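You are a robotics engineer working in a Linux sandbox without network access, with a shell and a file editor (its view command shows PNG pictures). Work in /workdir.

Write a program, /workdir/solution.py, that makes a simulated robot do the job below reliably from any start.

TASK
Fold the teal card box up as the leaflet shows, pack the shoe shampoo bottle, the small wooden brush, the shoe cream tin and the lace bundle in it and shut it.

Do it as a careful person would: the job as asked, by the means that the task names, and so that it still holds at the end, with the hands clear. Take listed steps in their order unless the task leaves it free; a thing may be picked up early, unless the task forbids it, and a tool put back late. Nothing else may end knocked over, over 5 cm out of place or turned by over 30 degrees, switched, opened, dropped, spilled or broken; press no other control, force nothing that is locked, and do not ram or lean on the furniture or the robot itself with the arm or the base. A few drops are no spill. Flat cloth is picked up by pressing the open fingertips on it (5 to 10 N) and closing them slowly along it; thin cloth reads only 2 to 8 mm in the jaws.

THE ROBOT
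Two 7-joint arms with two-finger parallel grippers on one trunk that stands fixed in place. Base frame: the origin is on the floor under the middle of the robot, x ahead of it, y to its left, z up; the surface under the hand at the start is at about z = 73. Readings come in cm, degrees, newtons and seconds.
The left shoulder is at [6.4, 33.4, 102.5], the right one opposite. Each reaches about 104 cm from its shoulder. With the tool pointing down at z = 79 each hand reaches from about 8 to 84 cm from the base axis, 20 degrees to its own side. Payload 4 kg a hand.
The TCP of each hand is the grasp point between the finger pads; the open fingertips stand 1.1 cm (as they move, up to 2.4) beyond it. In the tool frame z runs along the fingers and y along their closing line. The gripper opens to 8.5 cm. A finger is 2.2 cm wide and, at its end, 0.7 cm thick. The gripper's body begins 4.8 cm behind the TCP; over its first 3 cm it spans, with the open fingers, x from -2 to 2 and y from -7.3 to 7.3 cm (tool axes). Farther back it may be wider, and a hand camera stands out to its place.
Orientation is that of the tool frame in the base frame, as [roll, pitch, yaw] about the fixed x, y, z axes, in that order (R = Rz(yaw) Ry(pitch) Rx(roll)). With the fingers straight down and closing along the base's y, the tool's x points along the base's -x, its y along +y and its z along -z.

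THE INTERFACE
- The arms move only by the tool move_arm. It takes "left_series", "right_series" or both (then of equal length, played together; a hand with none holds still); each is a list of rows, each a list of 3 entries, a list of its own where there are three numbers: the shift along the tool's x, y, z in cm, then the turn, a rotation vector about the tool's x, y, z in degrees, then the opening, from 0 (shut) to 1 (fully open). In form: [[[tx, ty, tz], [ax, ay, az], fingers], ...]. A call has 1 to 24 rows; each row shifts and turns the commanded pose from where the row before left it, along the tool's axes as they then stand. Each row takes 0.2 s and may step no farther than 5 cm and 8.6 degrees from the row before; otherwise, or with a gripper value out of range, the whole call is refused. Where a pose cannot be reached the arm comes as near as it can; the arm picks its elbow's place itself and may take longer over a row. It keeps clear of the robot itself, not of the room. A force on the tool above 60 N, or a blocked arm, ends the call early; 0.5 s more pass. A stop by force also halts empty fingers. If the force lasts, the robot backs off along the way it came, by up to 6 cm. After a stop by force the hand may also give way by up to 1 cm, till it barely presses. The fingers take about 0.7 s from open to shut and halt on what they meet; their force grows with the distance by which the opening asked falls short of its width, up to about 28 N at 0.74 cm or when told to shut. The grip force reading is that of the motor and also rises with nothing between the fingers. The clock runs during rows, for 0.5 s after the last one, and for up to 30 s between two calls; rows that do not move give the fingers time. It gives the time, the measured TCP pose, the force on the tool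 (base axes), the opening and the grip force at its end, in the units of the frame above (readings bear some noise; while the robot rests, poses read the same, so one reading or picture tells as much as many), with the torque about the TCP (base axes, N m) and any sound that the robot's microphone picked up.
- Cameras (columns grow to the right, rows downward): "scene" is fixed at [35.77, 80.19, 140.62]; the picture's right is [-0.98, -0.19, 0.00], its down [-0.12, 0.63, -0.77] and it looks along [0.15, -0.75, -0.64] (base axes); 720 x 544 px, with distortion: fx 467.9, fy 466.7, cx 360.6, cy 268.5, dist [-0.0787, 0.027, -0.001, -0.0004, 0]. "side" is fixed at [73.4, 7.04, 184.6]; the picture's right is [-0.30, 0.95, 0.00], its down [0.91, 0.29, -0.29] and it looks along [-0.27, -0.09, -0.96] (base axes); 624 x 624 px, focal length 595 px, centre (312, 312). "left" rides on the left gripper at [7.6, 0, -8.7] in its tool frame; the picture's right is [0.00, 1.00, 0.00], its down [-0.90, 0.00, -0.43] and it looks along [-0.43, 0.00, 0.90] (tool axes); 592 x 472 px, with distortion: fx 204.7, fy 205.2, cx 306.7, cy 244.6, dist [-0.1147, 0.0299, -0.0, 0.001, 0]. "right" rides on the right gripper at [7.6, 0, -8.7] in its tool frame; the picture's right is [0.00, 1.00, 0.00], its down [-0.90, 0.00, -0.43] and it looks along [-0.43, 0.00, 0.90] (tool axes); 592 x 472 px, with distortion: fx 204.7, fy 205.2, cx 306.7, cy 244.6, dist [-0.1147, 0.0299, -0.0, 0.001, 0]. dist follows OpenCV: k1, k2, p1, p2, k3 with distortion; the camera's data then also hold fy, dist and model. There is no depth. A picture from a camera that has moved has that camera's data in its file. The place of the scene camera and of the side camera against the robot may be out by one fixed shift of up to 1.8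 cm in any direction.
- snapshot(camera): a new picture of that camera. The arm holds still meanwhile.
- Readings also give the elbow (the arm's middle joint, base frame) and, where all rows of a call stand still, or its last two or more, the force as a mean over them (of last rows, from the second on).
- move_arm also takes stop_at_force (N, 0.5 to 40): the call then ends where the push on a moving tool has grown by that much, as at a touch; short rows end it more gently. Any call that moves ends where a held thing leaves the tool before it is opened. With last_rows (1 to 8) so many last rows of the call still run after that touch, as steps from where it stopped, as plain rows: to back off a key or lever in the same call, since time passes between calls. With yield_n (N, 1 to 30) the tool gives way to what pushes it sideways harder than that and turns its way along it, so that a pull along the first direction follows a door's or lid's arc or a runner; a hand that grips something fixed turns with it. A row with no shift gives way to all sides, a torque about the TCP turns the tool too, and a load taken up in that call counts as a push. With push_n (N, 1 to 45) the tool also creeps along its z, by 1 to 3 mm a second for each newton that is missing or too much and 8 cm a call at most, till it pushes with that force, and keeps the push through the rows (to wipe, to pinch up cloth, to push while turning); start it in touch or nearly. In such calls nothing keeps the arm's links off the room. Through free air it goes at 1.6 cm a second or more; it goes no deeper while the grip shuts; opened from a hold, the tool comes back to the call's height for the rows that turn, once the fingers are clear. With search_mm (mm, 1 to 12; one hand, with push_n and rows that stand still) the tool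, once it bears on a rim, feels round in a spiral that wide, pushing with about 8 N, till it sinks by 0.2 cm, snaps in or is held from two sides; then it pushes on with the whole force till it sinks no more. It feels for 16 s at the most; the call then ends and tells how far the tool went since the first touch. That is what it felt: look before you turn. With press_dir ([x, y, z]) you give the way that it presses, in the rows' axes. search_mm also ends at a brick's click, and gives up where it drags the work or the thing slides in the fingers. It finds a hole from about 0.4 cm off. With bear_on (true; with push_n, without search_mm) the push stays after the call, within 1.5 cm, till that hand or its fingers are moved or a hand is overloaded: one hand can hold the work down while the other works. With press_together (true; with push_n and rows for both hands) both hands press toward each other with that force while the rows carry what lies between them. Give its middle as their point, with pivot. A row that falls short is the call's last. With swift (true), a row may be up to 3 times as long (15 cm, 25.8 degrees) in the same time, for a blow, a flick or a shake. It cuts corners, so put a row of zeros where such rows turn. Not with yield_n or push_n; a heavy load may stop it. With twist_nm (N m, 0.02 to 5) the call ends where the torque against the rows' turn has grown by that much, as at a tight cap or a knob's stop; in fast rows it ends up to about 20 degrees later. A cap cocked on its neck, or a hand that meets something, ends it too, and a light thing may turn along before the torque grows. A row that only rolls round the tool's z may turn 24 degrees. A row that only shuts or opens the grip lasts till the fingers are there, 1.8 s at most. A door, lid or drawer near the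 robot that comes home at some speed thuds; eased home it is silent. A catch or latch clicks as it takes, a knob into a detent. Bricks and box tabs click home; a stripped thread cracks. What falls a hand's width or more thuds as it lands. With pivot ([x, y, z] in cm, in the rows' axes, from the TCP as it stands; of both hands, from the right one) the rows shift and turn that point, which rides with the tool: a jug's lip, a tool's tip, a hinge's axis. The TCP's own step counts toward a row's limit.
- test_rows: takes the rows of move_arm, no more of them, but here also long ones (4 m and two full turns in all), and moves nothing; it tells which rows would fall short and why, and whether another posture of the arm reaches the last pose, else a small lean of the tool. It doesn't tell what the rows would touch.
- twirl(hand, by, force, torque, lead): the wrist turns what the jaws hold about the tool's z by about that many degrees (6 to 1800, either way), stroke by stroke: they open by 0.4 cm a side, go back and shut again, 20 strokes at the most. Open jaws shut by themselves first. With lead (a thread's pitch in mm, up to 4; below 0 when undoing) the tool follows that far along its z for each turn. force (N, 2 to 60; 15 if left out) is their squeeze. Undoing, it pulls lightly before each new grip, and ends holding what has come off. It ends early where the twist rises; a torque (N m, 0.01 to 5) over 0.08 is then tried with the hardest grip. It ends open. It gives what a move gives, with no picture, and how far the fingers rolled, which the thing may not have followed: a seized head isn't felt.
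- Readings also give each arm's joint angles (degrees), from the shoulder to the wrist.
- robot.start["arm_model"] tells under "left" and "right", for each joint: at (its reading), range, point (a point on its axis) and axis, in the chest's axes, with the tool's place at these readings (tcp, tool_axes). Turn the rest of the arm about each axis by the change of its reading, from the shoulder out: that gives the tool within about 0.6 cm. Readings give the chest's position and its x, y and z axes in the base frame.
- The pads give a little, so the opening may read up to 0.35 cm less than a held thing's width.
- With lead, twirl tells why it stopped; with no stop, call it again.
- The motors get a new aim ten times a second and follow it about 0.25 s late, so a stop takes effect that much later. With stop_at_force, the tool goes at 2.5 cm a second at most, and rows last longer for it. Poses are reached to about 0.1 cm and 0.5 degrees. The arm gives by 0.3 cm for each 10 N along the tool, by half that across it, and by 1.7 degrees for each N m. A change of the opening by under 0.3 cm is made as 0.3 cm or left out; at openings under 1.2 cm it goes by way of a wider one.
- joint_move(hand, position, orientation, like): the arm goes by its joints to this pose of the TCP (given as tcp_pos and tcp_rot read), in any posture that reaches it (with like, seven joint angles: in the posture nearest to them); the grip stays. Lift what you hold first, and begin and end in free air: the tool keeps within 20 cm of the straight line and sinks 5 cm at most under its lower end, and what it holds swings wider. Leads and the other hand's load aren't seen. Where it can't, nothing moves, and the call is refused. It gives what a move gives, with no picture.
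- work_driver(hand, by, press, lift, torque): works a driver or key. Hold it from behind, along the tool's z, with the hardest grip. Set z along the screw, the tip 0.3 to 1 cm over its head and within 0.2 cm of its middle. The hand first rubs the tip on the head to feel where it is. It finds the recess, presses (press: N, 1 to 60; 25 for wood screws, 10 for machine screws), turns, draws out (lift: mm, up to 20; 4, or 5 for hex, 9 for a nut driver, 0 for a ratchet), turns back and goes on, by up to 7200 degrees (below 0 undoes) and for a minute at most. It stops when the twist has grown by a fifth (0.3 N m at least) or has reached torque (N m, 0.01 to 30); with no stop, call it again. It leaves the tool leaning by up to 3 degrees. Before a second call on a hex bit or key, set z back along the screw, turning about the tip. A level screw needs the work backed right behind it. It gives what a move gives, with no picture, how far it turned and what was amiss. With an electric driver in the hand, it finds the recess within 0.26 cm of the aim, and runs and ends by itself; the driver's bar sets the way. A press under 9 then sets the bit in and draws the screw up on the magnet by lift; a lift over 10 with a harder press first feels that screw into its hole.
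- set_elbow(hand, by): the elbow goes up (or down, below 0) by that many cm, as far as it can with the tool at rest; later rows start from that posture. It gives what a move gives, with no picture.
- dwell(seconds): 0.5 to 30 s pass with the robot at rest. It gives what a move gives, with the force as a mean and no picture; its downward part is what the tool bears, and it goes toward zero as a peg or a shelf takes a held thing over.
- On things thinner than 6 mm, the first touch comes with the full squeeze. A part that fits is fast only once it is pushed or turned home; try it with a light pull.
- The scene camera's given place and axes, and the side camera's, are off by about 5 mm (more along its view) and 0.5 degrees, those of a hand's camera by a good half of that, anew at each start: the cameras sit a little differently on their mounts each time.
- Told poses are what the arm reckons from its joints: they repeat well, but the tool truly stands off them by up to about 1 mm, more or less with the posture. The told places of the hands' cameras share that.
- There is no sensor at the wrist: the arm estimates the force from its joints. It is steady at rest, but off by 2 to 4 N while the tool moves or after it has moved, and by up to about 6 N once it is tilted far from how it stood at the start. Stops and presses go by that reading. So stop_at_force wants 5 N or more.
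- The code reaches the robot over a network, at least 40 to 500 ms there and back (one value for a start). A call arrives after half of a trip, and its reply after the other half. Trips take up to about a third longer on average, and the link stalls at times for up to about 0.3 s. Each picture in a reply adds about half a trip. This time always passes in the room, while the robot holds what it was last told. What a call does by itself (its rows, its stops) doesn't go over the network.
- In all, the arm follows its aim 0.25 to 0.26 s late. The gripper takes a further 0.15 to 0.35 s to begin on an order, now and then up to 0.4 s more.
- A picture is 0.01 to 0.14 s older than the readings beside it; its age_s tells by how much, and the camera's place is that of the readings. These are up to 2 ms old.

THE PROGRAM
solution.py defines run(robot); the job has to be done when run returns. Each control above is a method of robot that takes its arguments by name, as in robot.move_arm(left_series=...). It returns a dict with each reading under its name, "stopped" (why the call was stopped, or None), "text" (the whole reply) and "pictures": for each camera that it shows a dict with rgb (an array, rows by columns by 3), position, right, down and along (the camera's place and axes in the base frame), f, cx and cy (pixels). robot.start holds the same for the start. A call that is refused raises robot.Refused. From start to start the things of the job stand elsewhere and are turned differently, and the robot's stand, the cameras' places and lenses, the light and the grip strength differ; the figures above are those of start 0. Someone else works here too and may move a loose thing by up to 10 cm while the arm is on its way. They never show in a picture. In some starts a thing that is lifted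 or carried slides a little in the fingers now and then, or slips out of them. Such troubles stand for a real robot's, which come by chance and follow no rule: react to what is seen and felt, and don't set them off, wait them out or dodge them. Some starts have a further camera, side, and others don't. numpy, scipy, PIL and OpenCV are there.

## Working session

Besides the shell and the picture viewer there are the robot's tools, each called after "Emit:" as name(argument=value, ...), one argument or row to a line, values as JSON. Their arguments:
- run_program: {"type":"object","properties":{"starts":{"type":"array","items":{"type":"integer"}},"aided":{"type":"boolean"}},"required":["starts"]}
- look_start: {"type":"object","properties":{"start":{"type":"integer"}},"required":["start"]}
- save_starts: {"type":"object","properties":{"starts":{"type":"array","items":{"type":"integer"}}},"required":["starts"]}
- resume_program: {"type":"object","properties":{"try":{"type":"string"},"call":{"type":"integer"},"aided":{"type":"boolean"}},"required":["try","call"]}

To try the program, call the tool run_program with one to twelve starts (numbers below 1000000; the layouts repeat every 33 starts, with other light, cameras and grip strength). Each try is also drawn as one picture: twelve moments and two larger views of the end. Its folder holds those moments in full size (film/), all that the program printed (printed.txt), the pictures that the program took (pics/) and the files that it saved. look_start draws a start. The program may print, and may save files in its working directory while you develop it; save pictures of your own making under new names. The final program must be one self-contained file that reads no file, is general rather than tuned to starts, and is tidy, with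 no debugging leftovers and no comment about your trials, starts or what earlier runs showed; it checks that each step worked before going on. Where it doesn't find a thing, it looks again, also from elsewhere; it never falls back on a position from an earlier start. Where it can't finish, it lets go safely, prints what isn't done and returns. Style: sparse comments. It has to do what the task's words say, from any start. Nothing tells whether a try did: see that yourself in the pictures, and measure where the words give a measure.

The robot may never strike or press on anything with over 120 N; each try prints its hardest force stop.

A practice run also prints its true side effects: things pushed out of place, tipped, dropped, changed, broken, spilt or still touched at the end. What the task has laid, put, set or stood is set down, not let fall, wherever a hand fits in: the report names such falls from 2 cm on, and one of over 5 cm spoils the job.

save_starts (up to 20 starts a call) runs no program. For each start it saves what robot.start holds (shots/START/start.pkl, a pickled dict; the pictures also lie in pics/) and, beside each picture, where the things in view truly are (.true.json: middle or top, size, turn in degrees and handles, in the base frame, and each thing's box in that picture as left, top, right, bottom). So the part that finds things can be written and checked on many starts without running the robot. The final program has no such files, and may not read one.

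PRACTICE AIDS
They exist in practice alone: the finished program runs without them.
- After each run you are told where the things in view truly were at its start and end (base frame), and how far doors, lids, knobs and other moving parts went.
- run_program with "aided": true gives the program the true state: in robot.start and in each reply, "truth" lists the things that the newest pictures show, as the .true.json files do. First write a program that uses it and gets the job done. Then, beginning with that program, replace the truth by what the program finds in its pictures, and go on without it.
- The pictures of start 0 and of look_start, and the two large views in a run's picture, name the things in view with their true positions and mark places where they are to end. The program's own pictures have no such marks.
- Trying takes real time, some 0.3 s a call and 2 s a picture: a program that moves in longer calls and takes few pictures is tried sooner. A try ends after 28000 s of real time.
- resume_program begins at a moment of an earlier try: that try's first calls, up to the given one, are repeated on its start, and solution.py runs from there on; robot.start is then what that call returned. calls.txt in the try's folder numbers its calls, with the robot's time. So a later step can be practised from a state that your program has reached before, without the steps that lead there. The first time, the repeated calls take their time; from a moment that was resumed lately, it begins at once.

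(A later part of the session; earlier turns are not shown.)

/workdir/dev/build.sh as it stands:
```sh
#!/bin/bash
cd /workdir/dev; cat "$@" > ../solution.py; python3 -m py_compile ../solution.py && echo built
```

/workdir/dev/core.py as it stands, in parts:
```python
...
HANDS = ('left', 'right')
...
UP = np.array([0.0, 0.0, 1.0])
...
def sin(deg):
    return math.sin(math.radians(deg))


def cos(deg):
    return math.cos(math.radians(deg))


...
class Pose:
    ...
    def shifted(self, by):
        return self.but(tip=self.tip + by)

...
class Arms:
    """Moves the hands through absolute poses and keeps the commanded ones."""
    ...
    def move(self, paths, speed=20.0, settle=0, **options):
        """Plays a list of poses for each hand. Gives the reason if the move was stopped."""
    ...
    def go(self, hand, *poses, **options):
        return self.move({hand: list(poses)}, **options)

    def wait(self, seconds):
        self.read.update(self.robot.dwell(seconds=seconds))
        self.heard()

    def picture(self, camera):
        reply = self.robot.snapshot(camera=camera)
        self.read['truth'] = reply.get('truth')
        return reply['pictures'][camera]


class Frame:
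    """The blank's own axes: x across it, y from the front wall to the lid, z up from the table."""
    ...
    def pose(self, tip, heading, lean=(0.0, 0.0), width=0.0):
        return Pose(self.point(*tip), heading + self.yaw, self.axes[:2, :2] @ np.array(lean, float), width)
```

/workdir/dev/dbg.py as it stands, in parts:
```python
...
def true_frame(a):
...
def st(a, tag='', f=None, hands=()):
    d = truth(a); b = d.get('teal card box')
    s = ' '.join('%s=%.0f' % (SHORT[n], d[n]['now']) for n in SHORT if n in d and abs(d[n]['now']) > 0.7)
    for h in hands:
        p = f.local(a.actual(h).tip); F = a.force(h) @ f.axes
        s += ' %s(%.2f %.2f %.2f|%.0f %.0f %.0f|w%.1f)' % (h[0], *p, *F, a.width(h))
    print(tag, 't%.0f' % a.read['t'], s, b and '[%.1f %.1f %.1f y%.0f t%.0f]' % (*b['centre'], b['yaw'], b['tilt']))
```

Emit:
run_program(
  starts=[1],
  aided=true,
)

```text
start 1: the program ran to its end; ended at 111 s after 40 calls; force stops 0; side effects: care box is still touched; picture: runs/016_start1/film.png
truly, at the start (base frame, cm): teal card box middle [63.1, 17.9, 73.1], turned 28.0 degrees; shoe shampoo bottle middle [57.8, -14.7, 74.4], turned 73.0 degrees; teal card box inside top [63.0, 18.0, 73.3], turned 28.0 degrees; small wooden brush middle [64.1, -16.7, 74.5], turned 68.0 degrees; shoe cream tin middle [70.7, -19.0, 74.4], turned 71.0 degrees; lace bundle middle [77.3, -21.2, 74.3], turned 75.0 degrees; teal card box left back ear middle [46.0, 22.1, 73.1], turned to 0.0 degrees (shut 90.0, open 0.0); teal card box left side middle [51.6, 11.7, 73.1], turned to 0.0 degrees (shut 90.0, open 0.0); teal card box back wall middle [57.4, 28.5, 73.1], turned to -0.0 degrees (shut 90.0, open 0.0); cream goods tray middle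 [67.3, -17.8, 73.6], turned 71.0 degrees; teal card box left lid wing middle [41.2, 33.4, 73.1], turned to 0.0 degrees (shut 90.0, open 0.0); teal card box left front ear middle [57.1, 1.4, 73.1], turned to -0.0 degrees (shut 90.0, open 0.0); teal card box lid middle [51.9, 38.7, 73.1], turned to -0.0 degrees (shut 90.0, open 0.0); teal card box front wall middle [68.8, 7.2, 73.1], turned to -0.0 degrees (shut 90.0, open 0.0); teal card box right back ear middle [69.0, 34.4, 73.1], turned to 0.0 degrees (shut 90.0, open 0.0); teal card box wall top middle [70.3, 4.4, 73.1], turned to 0.0 degrees (shut 90.0, open 0.0)
truly, at the end (base frame, cm): teal card box middle [60.1, 14.6, 73.1], turned 7.0 degrees; shoe shampoo bottle middle [57.9, -14.9, 74.4], turned 74.0 degrees; teal card box inside top [60.1, 14.8, 73.3], turned 7.0 degrees; small wooden brush middle [64.2, -16.9, 74.5], turned 69.0 degrees; shoe cream tin middle [70.8, -19.1, 74.4], turned 72.0 degrees; lace bundle middle [77.4, -21.3, 74.3], turned 76.0 degrees; teal card box front wall middle [61.5, 2.6, 73.2], turned to 0.4 degrees (shut 90.0, open 0.0); teal card box left back ear middle [48.1, 25.1, 76.0], turned to 1.0 degrees (shut 90.0, open 0.0); teal card box left side middle [49.4, 13.4, 76.0], turned to 77.1 degrees (shut 90.0, open 0.0); teal card box right side middle [72.9, 16.1, 74.2], turned to 20.5 degrees (shut 90.0, open 0.0); teal card box wall top middle [61.9, -0.6, 73.2], turned to 0.1 degrees (shut 90.0, open 0.0); teal card box right front ear middle [74.3, 4.4, 74.2], turned to 0.0 degrees (shut 90.0, open 0.0); teal card box left front ear middle [50.8, 1.7, 76.0], turned to -0.7 degrees (shut 90.0, open 0.0); teal card box back wall middle [58.7, 26.6, 73.2], turned to 0.0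 degrees (shut 90.0, open 0.0); teal card box inner wall middle [62.3, -3.7, 73.2], turned to 0.0 degrees (shut 90.0, open 0.0); teal card box right back ear middle [71.5, 27.8, 74.2], turned to 0.0 degrees (shut 90.0, open 0.0)
truly, parts that move: teal card box left back ear turns from 90 (shut) to 0 (open) degrees: 0 at the start, 0 to 1 on the way, 1 at the end; teal card box left side turns from 90 (shut) to 0 (open) degrees: 0 at the start, 0 to 130.7 on the way, 77.1 at the end; teal card box back wall turns from 90 (shut) to 0 (open) degrees: -0 at the start, -0 to -0 on the way, 0 at the end; teal card box left lid wing turns from 90 (shut) to 0 (open) degrees: 0 at the start, 0 to 0.1 on the way, 0.1 at the end; teal card box left front ear turns from 90 (shut) to 0 (open) degrees: -0 at the start, -0.7 to -0 on the way, -0.7 at the end; teal card box lid turns from 90 (shut) to 0 (open) degrees: -0 at the start, -0 to -0 on the way, -0 at the end; teal card box front wall turns from 90 (shut) to 0 (open) degrees: -0 at the start, -0 to 0.9 on the way, 0.4 at the end; teal card box right back ear turns from 90 (shut) to 0 (open) degrees: 0 at the start, 0 to 0 on the way, 0 at the end
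turned t11  l(1.46 23.34 0.30|-4 4 11|w0.0) r(-2.41 -12.54 0.52|6 1 8|w0.0) [59.9 14.8 73.1 y6 t0]
turned t20  l(0.10 23.89 0.31|-3 -3 13|w0.0) r(-0.48 -11.90 0.52|6 -1 6|w0.0) [59.6 14.9 73.2 y5 t0]
hold t28  r(-2.95 -1.90 0.44|-2 -4 16|w0.0) [59.6 15.0 73.1 y5 t0]
edge t39  l(16.11 2.24 0.03|13 2 0|w0.0) [59.2 15.1 73.1 y6 t0]
up t44 RS=20 l(12.77 1.97 4.91|0 -1 1|w0.0) [59.2 15.1 73.1 y6 t0]
over t47 RS=20 l(7.03 1.98 3.84|0 -1 0|w0.0) [59.2 15.1 73.1 y6 t0]
rest t61 RS=20 l(14.00 1.99 10.00|2 0 -0|w0.0) [59.3 15.1 73.1 y6 t0]
hold t70 RS=20 r(2.12 -1.93 0.44|-1 -1 13|w0.0) [59.3 15.1 73.1 y6 t0]
edge t76 RS=20 l(-16.03 2.13 -0.23|-5 1 2|w0.0) [59.6 15.2 73.1 y5 t0]
up t81 LS=59 RS=20 l(-13.19 2.13 4.69|-5 0 0|w0.0) [59.8 15.2 73.1 y5 t0]
over t85 LS=130 RS=20 l(-6.94 2.01 4.10|0 -1 6|w0.0) [59.8 15.2 73.1 y5 t0]
rest t98 LS=77 RS=20 l(-14.09 2.09 10.02|1 -0 -0|w0.0) [59.7 15.2 73.1 y5 t0]
ear90 t104 LS=126 RS=20 lbe=1 FW=1 l(-9.13 9.44 3.24|-2 2 1|w5.1) [59.9 15.0 73.1 y5 t0]
ear130 t106 LS=131 RS=20 l(-9.30 6.10 3.25|-0 2 2|w5.0) [60.1 14.5 73.1 y7 t0]
pinch t108 LS=111 RS=20 lbe=1 l(-9.84 5.64 3.20|-2 0 0|w1.0) [60.1 14.5 73.1 y7 t0]
ear t111 LS=77 RS=20 lbe=1 l(-10.45 5.70 10.01|1 1 1|w3.5) [60.1 14.6 73.1 y7 t0]
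```

```bash
cd /workdir
cat > dev/e4.py <<'E'

def drag(a, f, g):
    L=lambda fr,z: fr.pose((0,24,z),-90)
    R=lambda fr,z: fr.pose((0,-12,z),90,(-10,-10))
    a.move({'left':[L(f,6),L(f,1)],'right':[R(f,6),R(f,1)]})
    a.move({'left':[L(f,-0.3)],'right':[R(f,-0.1)]},speed=3,settle=1)
    fs=[Frame(*(f.origin+(g.origin-f.origin)*k/16)[:2],f.yaw+(g.yaw-f.yaw)*k/16,73) for k in range(1,21)]
    a.move({'left':[L(k,-0.3) for k in fs],'right':[R(k,-0.1) for k in fs]},settle=1); st(a,'turned',g,HANDS)
    a.move({h:[a.aim[h].shifted(UP*8)] for h in HANDS})

def hold(a, f, h, x, y, lean, head, z=-0.9):
    P = lambda z: f.pose((x, y, z), head, lean)
    a.go(h, P(12)); a.go(h, P(1.5)); a.go(h, P(z), speed=4, settle=1)

def raise_side(a, f, h, s, y, head, top=135):
    def P(r, z, w=6.5, lean=3.5): return f.pose((s * (10.15 + r - w / 2), y, z + w / 2 * sin(lean)), head, (s * lean, 0), w)
    a.go(h, P(6.9, 10)); a.go(h, P(6.9, 0.7), settle=1); a.go(h, P(6.9, -0.2), P(4.9, -0.2), speed=3, settle=1); st(a, 'edge', f, [h])
    a.go(h, *[P(4.9 * cos(t), 5.0 * sin(t) - np.interp(t, [0, 10], [0.2, 0])) for t in range(3, 40, 3)]); st(a, 'up', f, [h])
    a.go(h, P(6.7, 3.0), P(6.7, 0.1), speed=10); st(a, 'rest', f, [h])
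    a.go(h, P(5.0, 0.1), P(4.9, 0.7), P(4.6, 1.4), speed=2.5); st(a, 'up2', f, [h])
    a.go(h, P(4.1, 2.1), P(3.4, 2.7), P(2.4, 3.1), speed=2.5); st(a, 'up2', f, [h])
    a.go(h, P(1.0, 3.5, 3, 0), P(0.15, 3.6, 0, 0), speed=3, settle=3); st(a, 'pinch', f, [h])
    a.go(h, P(0.6, 3.6, 2.5, 0), settle=2)
    def Q(t): return P(5.1 * cos(t) + 0.15 * sin(t), 0.15 + 5.1 * sin(t) - 0.15 * cos(t), 2.5, 0)
    a.go(h, *[Q(t) for t in list(range(90, top, 6)) + [top]], settle=1); st(a, 'over', f, [h])
    a.wait(10)
    a.go(h, *[Q(t) for t in range(top, 80, -10)], P(2.2, 5.2, 2.5, 0), P(2.2, 10, 2.5, 0)); st(a, 'rest', f, [h])

def fold_ear(a, f, h, s, e, head, top=150, side=84):
    u = np.array([s * cos(side), 0, sin(side)]); n = np.array([-s * sin(side), 0, cos(side)])
    def P(phi, w, up=3.2, t=4.3, off=0):
        p = np.array([s * 10.15, e * 8.82, 0.15]) + u * up + t * (cos(phi) * np.array([0, e, 0]) + sin(phi) * n) - n * off
        return f.pose(p, head + s * e * phi, (s * (90 - side), 0), w)
    a.go(h, P(0, 5, 10, off=0.8)); a.go(h, P(0, 5, off=0.8)); a.go(h, P(0, 0), speed=2, settle=4); st(a, 'grip', f, [h])
    a.go(h, *[P(p, 0) for p in range(6, 91, 6)]); st(a, 'ear90', f, [h])
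    a.go(h, *[P(p, 0) for p in range(96, top + 1, 6)], settle=1); st(a, 'over', f, [h])
    a.wait(5)
    a.go(h, *[P(p, 0) for p in range(top - 6, 83, -6)]); st(a, 'back', f, [h])
    a.go(h, P(84, 3), settle=3); a.go(h, P(84, 3, 10)); st(a, 'ear', f, [h])

def run(robot):
    a = Arms(robot)
    f = true_frame(a)
    goal = Frame(57.5, 20, 0, 73)
    for i in range(2):
        drag(a, f, goal); f = true_frame(a)
    a.picture('side'); f = true_frame(a)
    hold(a, f, 'right', -3, -2, (-15, -30), 150); st(a, 'hold', f, ['right'])
    raise_side(a, f, 'left', 1, 2, 90)
    a.go('right', a.aim['right'].shifted(UP * 10))
    f = true_frame(a)
    hold(a, f, 'right', 3, -2, (0, -35), 0); st(a, 'hold', f, ['right'])
    raise_side(a, f, 'left', -1, 2, 90)
    a.go('right', a.aim['right'].shifted(UP * 10))
    hold(a, f, 'right', 0, -19, (0, -40), 0, -0.4); st(a, 'hold', f, ['right'])
    a.picture('side')
    for s, e, head in ((-1, 1, 90), (1, 1, -90), (1, -1, 90), (-1, -1, -90)):
        fold_ear(a, true_frame(a), 'left', s, e, head)
    a.go('right', a.aim['right'].shifted(UP * 10))
    a.picture('scene')
E
dev/build.sh core.py dbg.py e4.py
```

```text
built
```

Emit:
run_program(
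  starts=[1],
  aided=true,
)

```text
start 1: the program ran to its end; ended at 226 s after 84 calls; force stops 0; side effects: none; picture: runs/017_start1/film.png
truly, at the start (base frame, cm): teal card box middle [63.1, 17.9, 73.1], turned 28.0 degrees; shoe shampoo bottle middle [57.8, -14.7, 74.4], turned 73.0 degrees; teal card box inside top [63.0, 18.0, 73.3], turned 28.0 degrees; small wooden brush middle [64.1, -16.7, 74.5], turned 68.0 degrees; shoe cream tin middle [70.7, -19.0, 74.4], turned 71.0 degrees; lace bundle middle [77.3, -21.2, 74.3], turned 75.0 degrees; teal card box left back ear middle [46.0, 22.1, 73.1], turned to 0.0 degrees (shut 90.0, open 0.0); teal card box left side middle [51.6, 11.7, 73.1], turned to 0.0 degrees (shut 90.0, open 0.0); teal card box back wall middle [57.4, 28.5, 73.1], turned to -0.0 degrees (shut 90.0, open 0.0); cream goods tray middle [67.3, -17.8, 73.6], turned 71.0 degrees; teal card box left lid wing middle [41.2, 33.4, 73.1], turned to 0.0 degrees (shut 90.0, open 0.0); teal card box left front ear middle [57.1, 1.4, 73.1], turned to -0.0 degrees (shut 90.0, open 0.0); teal card box lid middle [51.9, 38.7, 73.1], turned to -0.0 degrees (shut 90.0, open 0.0); teal card box front wall middle [68.8, 7.2, 73.1], turned to -0.0 degrees (shut 90.0, open 0.0); teal card box right back ear middle [69.0, 34.4, 73.1], turned to 0.0 degrees (shut 90.0, open 0.0); teal card box wall top middle [70.3, 4.4, 73.1], turned to 0.0 degrees (shut 90.0, open 0.0)
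truly, at the end (base frame, cm): teal card box middle [60.5, 19.4, 73.2], turned 11.0 degrees; shoe shampoo bottle middle [57.8, -14.7, 74.4], turned 73.0 degrees; teal card box inside top [60.5, 19.5, 73.3], turned 11.0 degrees; small wooden brush middle [64.1, -16.7, 74.5], turned 68.0 degrees; shoe cream tin middle [70.7, -19.0, 74.4], turned 71.0 degrees; lace bundle middle [77.3, -21.2, 74.3], turned 75.0 degrees; teal card box inner wall middle [64.1, 1.2, 73.2], turned to -0.0 degrees (shut 90.0, open 0.0); teal card box wall top middle [63.5, 4.4, 73.2], turned to 0.0 degrees (shut 90.0, open 0.0); teal card box left front ear middle [50.0, 5.3, 73.2], turned to 0.2 degrees (shut 90.0, open 0.0); teal card box front wall middle [62.8, 7.5, 73.2], turned to 0.3 degrees (shut 90.0, open 0.0); teal card box left side middle [47.7, 16.9, 73.2], turned to 0.8 degrees (shut 90.0, open 0.0); teal card box right front ear middle [73.3, 9.9, 76.0], turned to -0.1 degrees (shut 90.0, open 0.0); cream goods tray middle [67.3, -17.8, 73.6], turned 71.0 degrees; teal card box right side middle [71.1, 21.5, 76.0], turned to 77.7 degrees (shut 90.0, open 0.0); teal card box left back ear middle [45.4, 28.4, 73.2], turned to 0.3 degrees (shut 90.0, open 0.0); teal card box right back ear middle [66.5, 30.2, 76.6], turned to 77.6 degrees (shut 90.0, open 0.0)
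truly, parts that move: teal card box left back ear turns from 90 (shut) to 0 (open) degrees: 0 at the start, 0 to 0.3 on the way, 0.3 at the end; teal card box left side turns from 90 (shut) to 0 (open) degrees: 0 at the start, 0 to 4.5 on the way, 0.8 at the end; teal card box back wall turns from 90 (shut) to 0 (open) degrees: -0 at the start, -0.2 to 0.1 on the way, -0.2 at the end; teal card box left lid wing turns from 90 (shut) to 0 (open) degrees: 0 at the start, 0 to 0.1 on the way, 0.1 at the end; teal card box left front ear turns from 90 (shut) to 0 (open) degrees: -0 at the start, -0 to 0.2 on the way, 0.2 at the end; teal card box lid turns from 90 (shut) to 0 (open) degrees: -0 at the start, -0 to -0 on the way, -0 at the end; teal card box front wall turns from 90 (shut) to 0 (open) degrees: -0 at the start, -0.1 to 0.3 on the way, 0.3 at the end; teal card box right back ear turns from 90 (shut) to 0 (open) degrees: 0 at the start, -0.3 to 143.8 on the way, 77.6 at the end
5) [59.5 20.4 73.1 y5 t0]
pinch t94 LS=1 RS=78 l(-10.37 1.99 3.72|2 0 -1|w0.0) [59.4 20.4 73.1 y5 t0]
over t98 LS=1 RS=78 l(-5.49 1.97 3.93|1 -1 1|w2.5) [59.4 20.4 73.1 y5 t0]
rest t111 LS=1 RS=78 l(-11.15 1.97 10.06|1 -0 -1|w2.5) [59.4 20.4 73.1 y5 t0]
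hold t119 LS=1 RS=78 r(0.38 -18.83 0.70|1 1 0|w0.0) [59.4 20.4 73.2 y5 t0]
grip t124 LS=1 l(-10.57 13.08 3.36|0 -1 1|w0.0) [59.4 20.4 73.2 y5 t0]
ear90 t128 LS=1 l(-6.26 8.86 3.80|0 -0 1|w0.0) [59.4 20.4 73.2 y5 t0]
over t130 LS=1 l(-8.33 5.06 3.64|2 -1 -1|w0.0) [59.4 20.4 73.2 y5 t0]
back t139 LS=1 l(-6.19 9.25 3.83|0 -1 -1|w0.0) [59.4 20.4 73.2 y5 t0]
ear t142 LS=1 l(-6.94 9.25 10.65|2 -2 -0|w3.0) [59.4 20.4 73.2 y5 t0]
grip t149 RS=83 l(10.52 13.11 3.43|1 1 2|w0.3) [59.4 20.4 73.2 y5 t0]
ear90 t153 RS=84 rbe=84 l(6.20 8.85 3.89|0 2 3|w0.3) [60.4 19.5 73.1 y11 t0]
over t156 RS=85 rbe=144 l(8.32 5.03 3.69|-0 1 2|w0.3) [60.5 19.4 73.2 y11 t0]
back t165 RS=84 rbe=78 l(6.20 9.25 3.86|1 -0 2|w0.3) [60.5 19.4 73.1 y11 t0]
ear t168 RS=78 rbe=78 l(6.86 9.25 10.52|-0 -0 -0|w3.0) [60.5 19.4 73.2 y11 t0]
  ! 173 left hand out of reach, approached as far as the arm can: row 12 (row 12: joint 4 at its end (1 is at the shoulder); short by 1.8 cm and 7.0 degrees)
  ! 175 left hand out of reach, approached as far as the arm can: row 1 (row 1: joint 4 at its end (1 is at the shoulder); short by 1.0 cm and 2.0 degrees)
  ! 177 left hand out of reach, approached as far as the arm can: row 7 (row 7: joint 4 at its end (1 is at the shoulder); short by 0.5 cm and 1.0 degrees)
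grip t177 LS=1 RS=78 rbe=78 l(10.43 -10.50 6.74|2 0 1|w3.0) [60.5 19.4 73.2 y11 t0]
  ! 179 left hand out of reach, approached as far as the arm can: row 2 (row 2: joint 4 at its end (1 is at the shoulder); short by 2.1 cm and 3.0 degrees)
ear90 t179 LS=1 RS=78 rbe=78 l(10.14 -11.66 5.17|1 0 3|w0.0) [60.5 19.4 73.2 y11 t0]
over t184 LS=1 RS=78 rbe=78 l(8.21 -5.06 3.30|1 -0 0|w0.0) [60.5 19.4 73.2 y11 t0]
back t193 LS=1 RS=78 rbe=78 l(6.12 -9.22 3.62|1 1 1|w0.0) [60.5 19.4 73.2 y11 t0]
ear t197 LS=1 RS=78 rbe=78 l(6.81 -9.22 10.35|0 -2 0|w3.0) [60.5 19.4 73.2 y11 t0]
grip t204 LS=1 RS=78 l(-10.63 -13.13 3.31|1 -1 -0|w0.0) [60.5 19.4 73.2 y11 t0]
ear90 t208 LS=1 RS=78 l(-6.29 -8.89 3.65|0 0 -0|w0.0) [60.5 19.4 73.2 y11 t0]
over t211 LS=1 RS=78 l(-8.41 -5.09 3.44|1 -0 1|w0.0) [60.5 19.4 73.2 y11 t0]
back t220 LS=1 RS=78 l(-6.31 -9.27 3.71|1 -0 -1|w0.0) [60.5 19.4 73.2 y11 t0]
ear t223 LS=1 RS=78 rbe=78 l(-6.97 -9.18 10.52|1 0 0|w3.0) [60.5 19.4 73.2 y11 t0]
```

```bash
cd /workdir && cat dev/core.py && cat dev/dbg.py && cat dev/e4.py && cat dev/build.sh
```

```text
import math

import cv2
import numpy as np
from scipy import optimize
from scipy.spatial.transform import Rotation

HANDS = ('left', 'right')
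OTHER = {'left': 'right', 'right': 'left'}
SHOULDER = {'left': np.array([6.4, 33.4, 102.5]), 'right': np.array([6.4, -33.4, 102.5])}
FULL = 8.5
UP = np.array([0.0, 0.0, 1.0])


class Trouble(Exception):
    pass


def sin(deg):
    return math.sin(math.radians(deg))


def cos(deg):
    return math.cos(math.radians(deg))


def wrap(deg):
    return (deg + 180.0) % 360.0 - 180.0


def turn(vector):
    return Rotation.from_rotvec(np.asarray(vector, float), degrees=True).as_matrix()


def rotvec(matrix):
    return Rotation.from_matrix(matrix).as_rotvec(degrees=True)


def finger_reach(width):
    """How far the fingertips stand beyond the TCP at this opening."""
    return 2.36 - 1.26 * (max(width - 0.8, 0.0) / 7.7) ** 2.15


class Pose:
    """A hand: the point between its fingertips, the heading of its camera, the lean of its wrist, its opening."""

    def __init__(self, tip, heading, lean=(0.0, 0.0), width=0.0):
        self.tip = np.array(tip, float)
        self.heading = float(heading)
        self.lean = np.array(lean, float)
        self.width = float(width)

    def but(self, **changes):
        return Pose(**{**vars(self), **changes})

    def shifted(self, by):
        return self.but(tip=self.tip + by)

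    def axes(self):
        return turn([-self.lean[1], self.lean[0], 0]) @ turn([0, 0, self.heading]) @ np.diag([1.0, -1.0, -1.0])

    def tcp(self):
        return self.tip - self.axes()[:, 2] * finger_reach(self.width)

    def wrist(self):
        return self.tcp() - self.axes()[:, 2] * 31.0

    def toward(self, goal, part):
        mix = lambda a, b: a + (b - a) * part
        return Pose(mix(self.tip, goal.tip), mix(self.heading, goal.heading), mix(self.lean, goal.lean),
                    mix(self.width, goal.width))


class Arms:
    """Moves the hands through absolute poses and keeps the commanded ones."""

    def __init__(self, robot):
        self.robot = robot
        self.read = dict(robot.start)
        self.aim = {}
        for hand in HANDS:
            self.aim[hand] = self.actual(hand, min(self.read[hand + '_width'], FULL))
            self.aim[hand].heading = self.near_heading(hand, self.aim[hand].heading)

    def near_heading(self, hand, heading):
        roll = self.read[hand + '_joint angles'][6]
        guess = self.bearing(hand, self.read[hand + '_tcp_pos']) + (roll if hand == 'right' else -roll)
        return guess + wrap(heading - guess)

    def bearing(self, hand, point):
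        return math.degrees(math.atan2(point[1] - SHOULDER[hand][1], point[0] - SHOULDER[hand][0]))

    def actual(self, hand, width=None):
        width = self.read[hand + '_width'] if width is None else width
        axes = Rotation.from_euler('xyz', self.read[hand + '_tcp_rot'], degrees=True).as_matrix()
        back = -axes[:, 2]
        side = math.hypot(back[0], back[1])
        lean = back[:2] / max(side, 1e-9) * math.degrees(math.atan2(side, back[2]))
        flat = turn([lean[1], -lean[0], 0]) @ axes
        heading = math.degrees(math.atan2(flat[1, 0], flat[0, 0]))
        if hand in self.aim:
            heading = self.aim[hand].heading + wrap(heading - self.aim[hand].heading)
        return Pose(np.array(self.read[hand + '_tcp_pos']) + axes[:, 2] * finger_reach(width), heading, lean, width)

    def force(self, hand):
        return np.array(self.read[hand + '_wrist_force'], float)

    def width(self, hand):
        return self.read[hand + '_width']

    def unwrapped(self, hand, pose):
        """The same pose, with its heading inside the range of the last joint."""
        middle = self.bearing(hand, pose.wrist())
        return pose.but(heading=middle + wrap(pose.heading - middle))

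    def steps(self, hand, poses, speed):
        out, last = [], self.aim[hand]
        for pose in poses:
            pose = self.unwrapped(hand, pose)
            swing = math.hypot(pose.heading - last.heading, np.linalg.norm(pose.lean - last.lean))
            count = max(1, math.ceil(np.linalg.norm(pose.tip - last.tip) / (0.2 * speed) - 1e-6),
                        math.ceil(np.linalg.norm(pose.tcp() - last.tcp()) / 4.5), math.ceil(swing / 7.5))
            out += [last.toward(pose, (i + 1) / count) for i in range(count)]
            last = pose
        return out

    def rows(self, hand, steps):
        out, last = [], self.aim[hand]
        for pose in steps:
            axes = last.axes()
            out.append([(axes.T @ (pose.tcp() - last.tcp())).tolist(), rotvec(axes.T @ pose.axes()).tolist(),
                        float(np.clip(pose.width / FULL, 0, 1))])
            last = pose
        return out

    def move(self, paths, speed=20.0, settle=0, **options):
        """Plays a list of poses for each hand. Gives the reason if the move was stopped."""
        steps = {hand: self.steps(hand, poses, speed) for hand, poses in paths.items()}
        total = max(len(s) for s in steps.values()) + settle
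        steps = {hand: s + s[-1:] * (total - len(s)) for hand, s in steps.items()}
        for first in range(0, total, 24):
            part = {hand: s[first:first + 24] for hand, s in steps.items()}
            self.read.update(self.robot.move_arm(
                **{hand + '_series': self.rows(hand, s) for hand, s in part.items()}, **options))
            for hand, s in part.items():
                self.aim[hand] = s[-1]
            self.heard()
            short = [line for line in self.read['text'].splitlines() if 'short by' in line or 'out of reach' in line]
            if self.read['stopped'] or short:
                for hand, s in part.items():
                    self.aim[hand] = self.actual(hand, s[-1].width)
                return self.read['stopped'] or short[0]
        return None

    def heard(self):
        pass

    def go(self, hand, *poses, **options):
        return self.move({hand: list(poses)}, **options)

    def wait(self, seconds):
        self.read.update(self.robot.dwell(seconds=seconds))
        self.heard()

    def picture(self, camera):
        reply = self.robot.snapshot(camera=camera)
        self.read['truth'] = reply.get('truth')
        return reply['pictures'][camera]


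class Frame:
    """The blank's own axes: x across it, y from the front wall to the lid, z up from the table."""

    def __init__(self, x, y, yaw, z):
        self.origin = np.array([x, y, z], float)
        self.yaw = float(yaw)
        self.axes = turn([0, 0, yaw])

    def point(self, *p):
        return self.origin + self.axes @ np.array(p, float)

    def local(self, p):
        return (np.asarray(p, float) - self.origin) @ self.axes

    def pose(self, tip, heading, lean=(0.0, 0.0), width=0.0):
        return Pose(self.point(*tip), heading + self.yaw, self.axes[:2, :2] @ np.array(lean, float), width)

SHORT = {'left side': 'LS', 'right side': 'RS', 'left front ear': 'lfe', 'right front ear': 'rfe', 'left back ear': 'lbe', 'right back ear': 'rbe',
         'front wall': 'FW', 'wall top': 'WT', 'inner wall': 'IW', 'back wall': 'BW', 'lid': 'LID', 'left lid wing': 'lw', 'right lid wing': 'rw', 'lid flap': 'FL'}
_KNOWN = {'stopped', 't', 'chest position', 'chest axes'}

def _heard(self):
    for line in self.read['text'].split('\n'):
        k = line.split(':')[0]
        if k in _KNOWN or k.startswith('left_') or k.startswith('right_') or 'joints allow' in k: continue
        print('  !', '%.0f' % self.read['t'], line[:230])
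Arms.heard = _heard

def truth(a):
    T = a.read.get('truth') or []
    if isinstance(T, dict): T = T.get('things', [])
    return {t['name'].replace('teal card box ', ''): t for t in T}

def true_frame(a):
    d = truth(a); b = d['teal card box']; c = np.array(b['centre'][:2])
    yaws = []
    for n, off in (('front wall', 90), ('back wall', -90), ('left side', 180), ('right side', 0)):
        if n in d:
            v = np.array(d[n]['pivot'][:2]) - c
            yaws.append(wrap(math.degrees(math.atan2(v[1], v[0])) + off - b['yaw']))
    return Frame(c[0], c[1], b['yaw'] + 0.7 * np.mean(yaws), 73.0)

def st(a, tag='', f=None, hands=()):
    d = truth(a); b = d.get('teal card box')
    s = ' '.join('%s=%.0f' % (SHORT[n], d[n]['now']) for n in SHORT if n in d and abs(d[n]['now']) > 0.7)
    for h in hands:
        p = f.local(a.actual(h).tip); F = a.force(h) @ f.axes
        s += ' %s(%.2f %.2f %.2f|%.0f %.0f %.0f|w%.1f)' % (h[0], *p, *F, a.width(h))
    print(tag, 't%.0f' % a.read['t'], s, b and '[%.1f %.1f %.1f y%.0f t%.0f]' % (*b['centre'], b['yaw'], b['tilt']))

def drag(a, f, g):
    L=lambda fr,z: fr.pose((0,24,z),-90)
    R=lambda fr,z: fr.pose((0,-12,z),90,(-10,-10))
    a.move({'left':[L(f,6),L(f,1)],'right':[R(f,6),R(f,1)]})
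    a.move({'left':[L(f,-0.3)],'right':[R(f,-0.1)]},speed=3,settle=1)
    fs=[Frame(*(f.origin+(g.origin-f.origin)*k/16)[:2],f.yaw+(g.yaw-f.yaw)*k/16,73) for k in range(1,21)]
    a.move({'left':[L(k,-0.3) for k in fs],'right':[R(k,-0.1) for k in fs]},settle=1); st(a,'turned',g,HANDS)
    a.move({h:[a.aim[h].shifted(UP*8)] for h in HANDS})

def hold(a, f, h, x, y, lean, head, z=-0.9):
    P = lambda z: f.pose((x, y, z), head, lean)
    a.go(h, P(12)); a.go(h, P(1.5)); a.go(h, P(z), speed=4, settle=1)

def raise_side(a, f, h, s, y, head, top=135):
    def P(r, z, w=6.5, lean=3.5): return f.pose((s * (10.15 + r - w / 2), y, z + w / 2 * sin(lean)), head, (s * lean, 0), w)
    a.go(h, P(6.9, 10)); a.go(h, P(6.9, 0.7), settle=1); a.go(h, P(6.9, -0.2), P(4.9, -0.2), speed=3, settle=1); st(a, 'edge', f, [h])
    a.go(h, *[P(4.9 * cos(t), 5.0 * sin(t) - np.interp(t, [0, 10], [0.2, 0])) for t in range(3, 40, 3)]); st(a, 'up', f, [h])
    a.go(h, P(6.7, 3.0), P(6.7, 0.1), speed=10); st(a, 'rest', f, [h])
    a.go(h, P(5.0, 0.1), P(4.9, 0.7), P(4.6, 1.4), speed=2.5); st(a, 'up2', f, [h])
    a.go(h, P(4.1, 2.1), P(3.4, 2.7), P(2.4, 3.1), speed=2.5); st(a, 'up2', f, [h])
    a.go(h, P(1.0, 3.5, 3, 0), P(0.15, 3.6, 0, 0), speed=3, settle=3); st(a, 'pinch', f, [h])
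    a.go(h, P(0.6, 3.6, 2.5, 0), settle=2)
    def Q(t): return P(5.1 * cos(t) + 0.15 * sin(t), 0.15 + 5.1 * sin(t) - 0.15 * cos(t), 2.5, 0)
    a.go(h, *[Q(t) for t in list(range(90, top, 6)) + [top]], settle=1); st(a, 'over', f, [h])
    a.wait(10)
    a.go(h, *[Q(t) for t in range(top, 80, -10)], P(2.2, 5.2, 2.5, 0), P(2.2, 10, 2.5, 0)); st(a, 'rest', f, [h])

def fold_ear(a, f, h, s, e, head, top=150, side=84):
    u = np.array([s * cos(side), 0, sin(side)]); n = np.array([-s * sin(side), 0, cos(side)])
    def P(phi, w, up=3.2, t=4.3, off=0):
        p = np.array([s * 10.15, e * 8.82, 0.15]) + u * up + t * (cos(phi) * np.array([0, e, 0]) + sin(phi) * n) - n * off
        return f.pose(p, head + s * e * phi, (s * (90 - side), 0), w)
    a.go(h, P(0, 5, 10, off=0.8)); a.go(h, P(0, 5, off=0.8)); a.go(h, P(0, 0), speed=2, settle=4); st(a, 'grip', f, [h])
    a.go(h, *[P(p, 0) for p in range(6, 91, 6)]); st(a, 'ear90', f, [h])
    a.go(h, *[P(p, 0) for p in range(96, top + 1, 6)], settle=1); st(a, 'over', f, [h])
    a.wait(5)
    a.go(h, *[P(p, 0) for p in range(top - 6, 83, -6)]); st(a, 'back', f, [h])
    a.go(h, P(84, 3), settle=3); a.go(h, P(84, 3, 10)); st(a, 'ear', f, [h])

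def run(robot):
    a = Arms(robot)
    f = true_frame(a)
    goal = Frame(57.5, 20, 0, 73)
    for i in range(2):
        drag(a, f, goal); f = true_frame(a)
    a.picture('side'); f = true_frame(a)
    hold(a, f, 'right', -3, -2, (-15, -30), 150); st(a, 'hold', f, ['right'])
    raise_side(a, f, 'left', 1, 2, 90)
    a.go('right', a.aim['right'].shifted(UP * 10))
    f = true_frame(a)
    hold(a, f, 'right', 3, -2, (0, -35), 0); st(a, 'hold', f, ['right'])
    raise_side(a, f, 'left', -1, 2, 90)
    a.go('right', a.aim['right'].shifted(UP * 10))
    hold(a, f, 'right', 0, -19, (0, -40), 0, -0.4); st(a, 'hold', f, ['right'])
    a.picture('side')
    for s, e, head in ((-1, 1, 90), (1, 1, -90), (1, -1, 90), (-1, -1, -90)):
        fold_ear(a, true_frame(a), 'left', s, e, head)
    a.go('right', a.aim['right'].shifted(UP * 10))
    a.picture('scene')
#!/bin/bash
cd /workdir/dev; cat "$@" > ../solution.py; python3 -m py_compile ../solution.py && echo built
```

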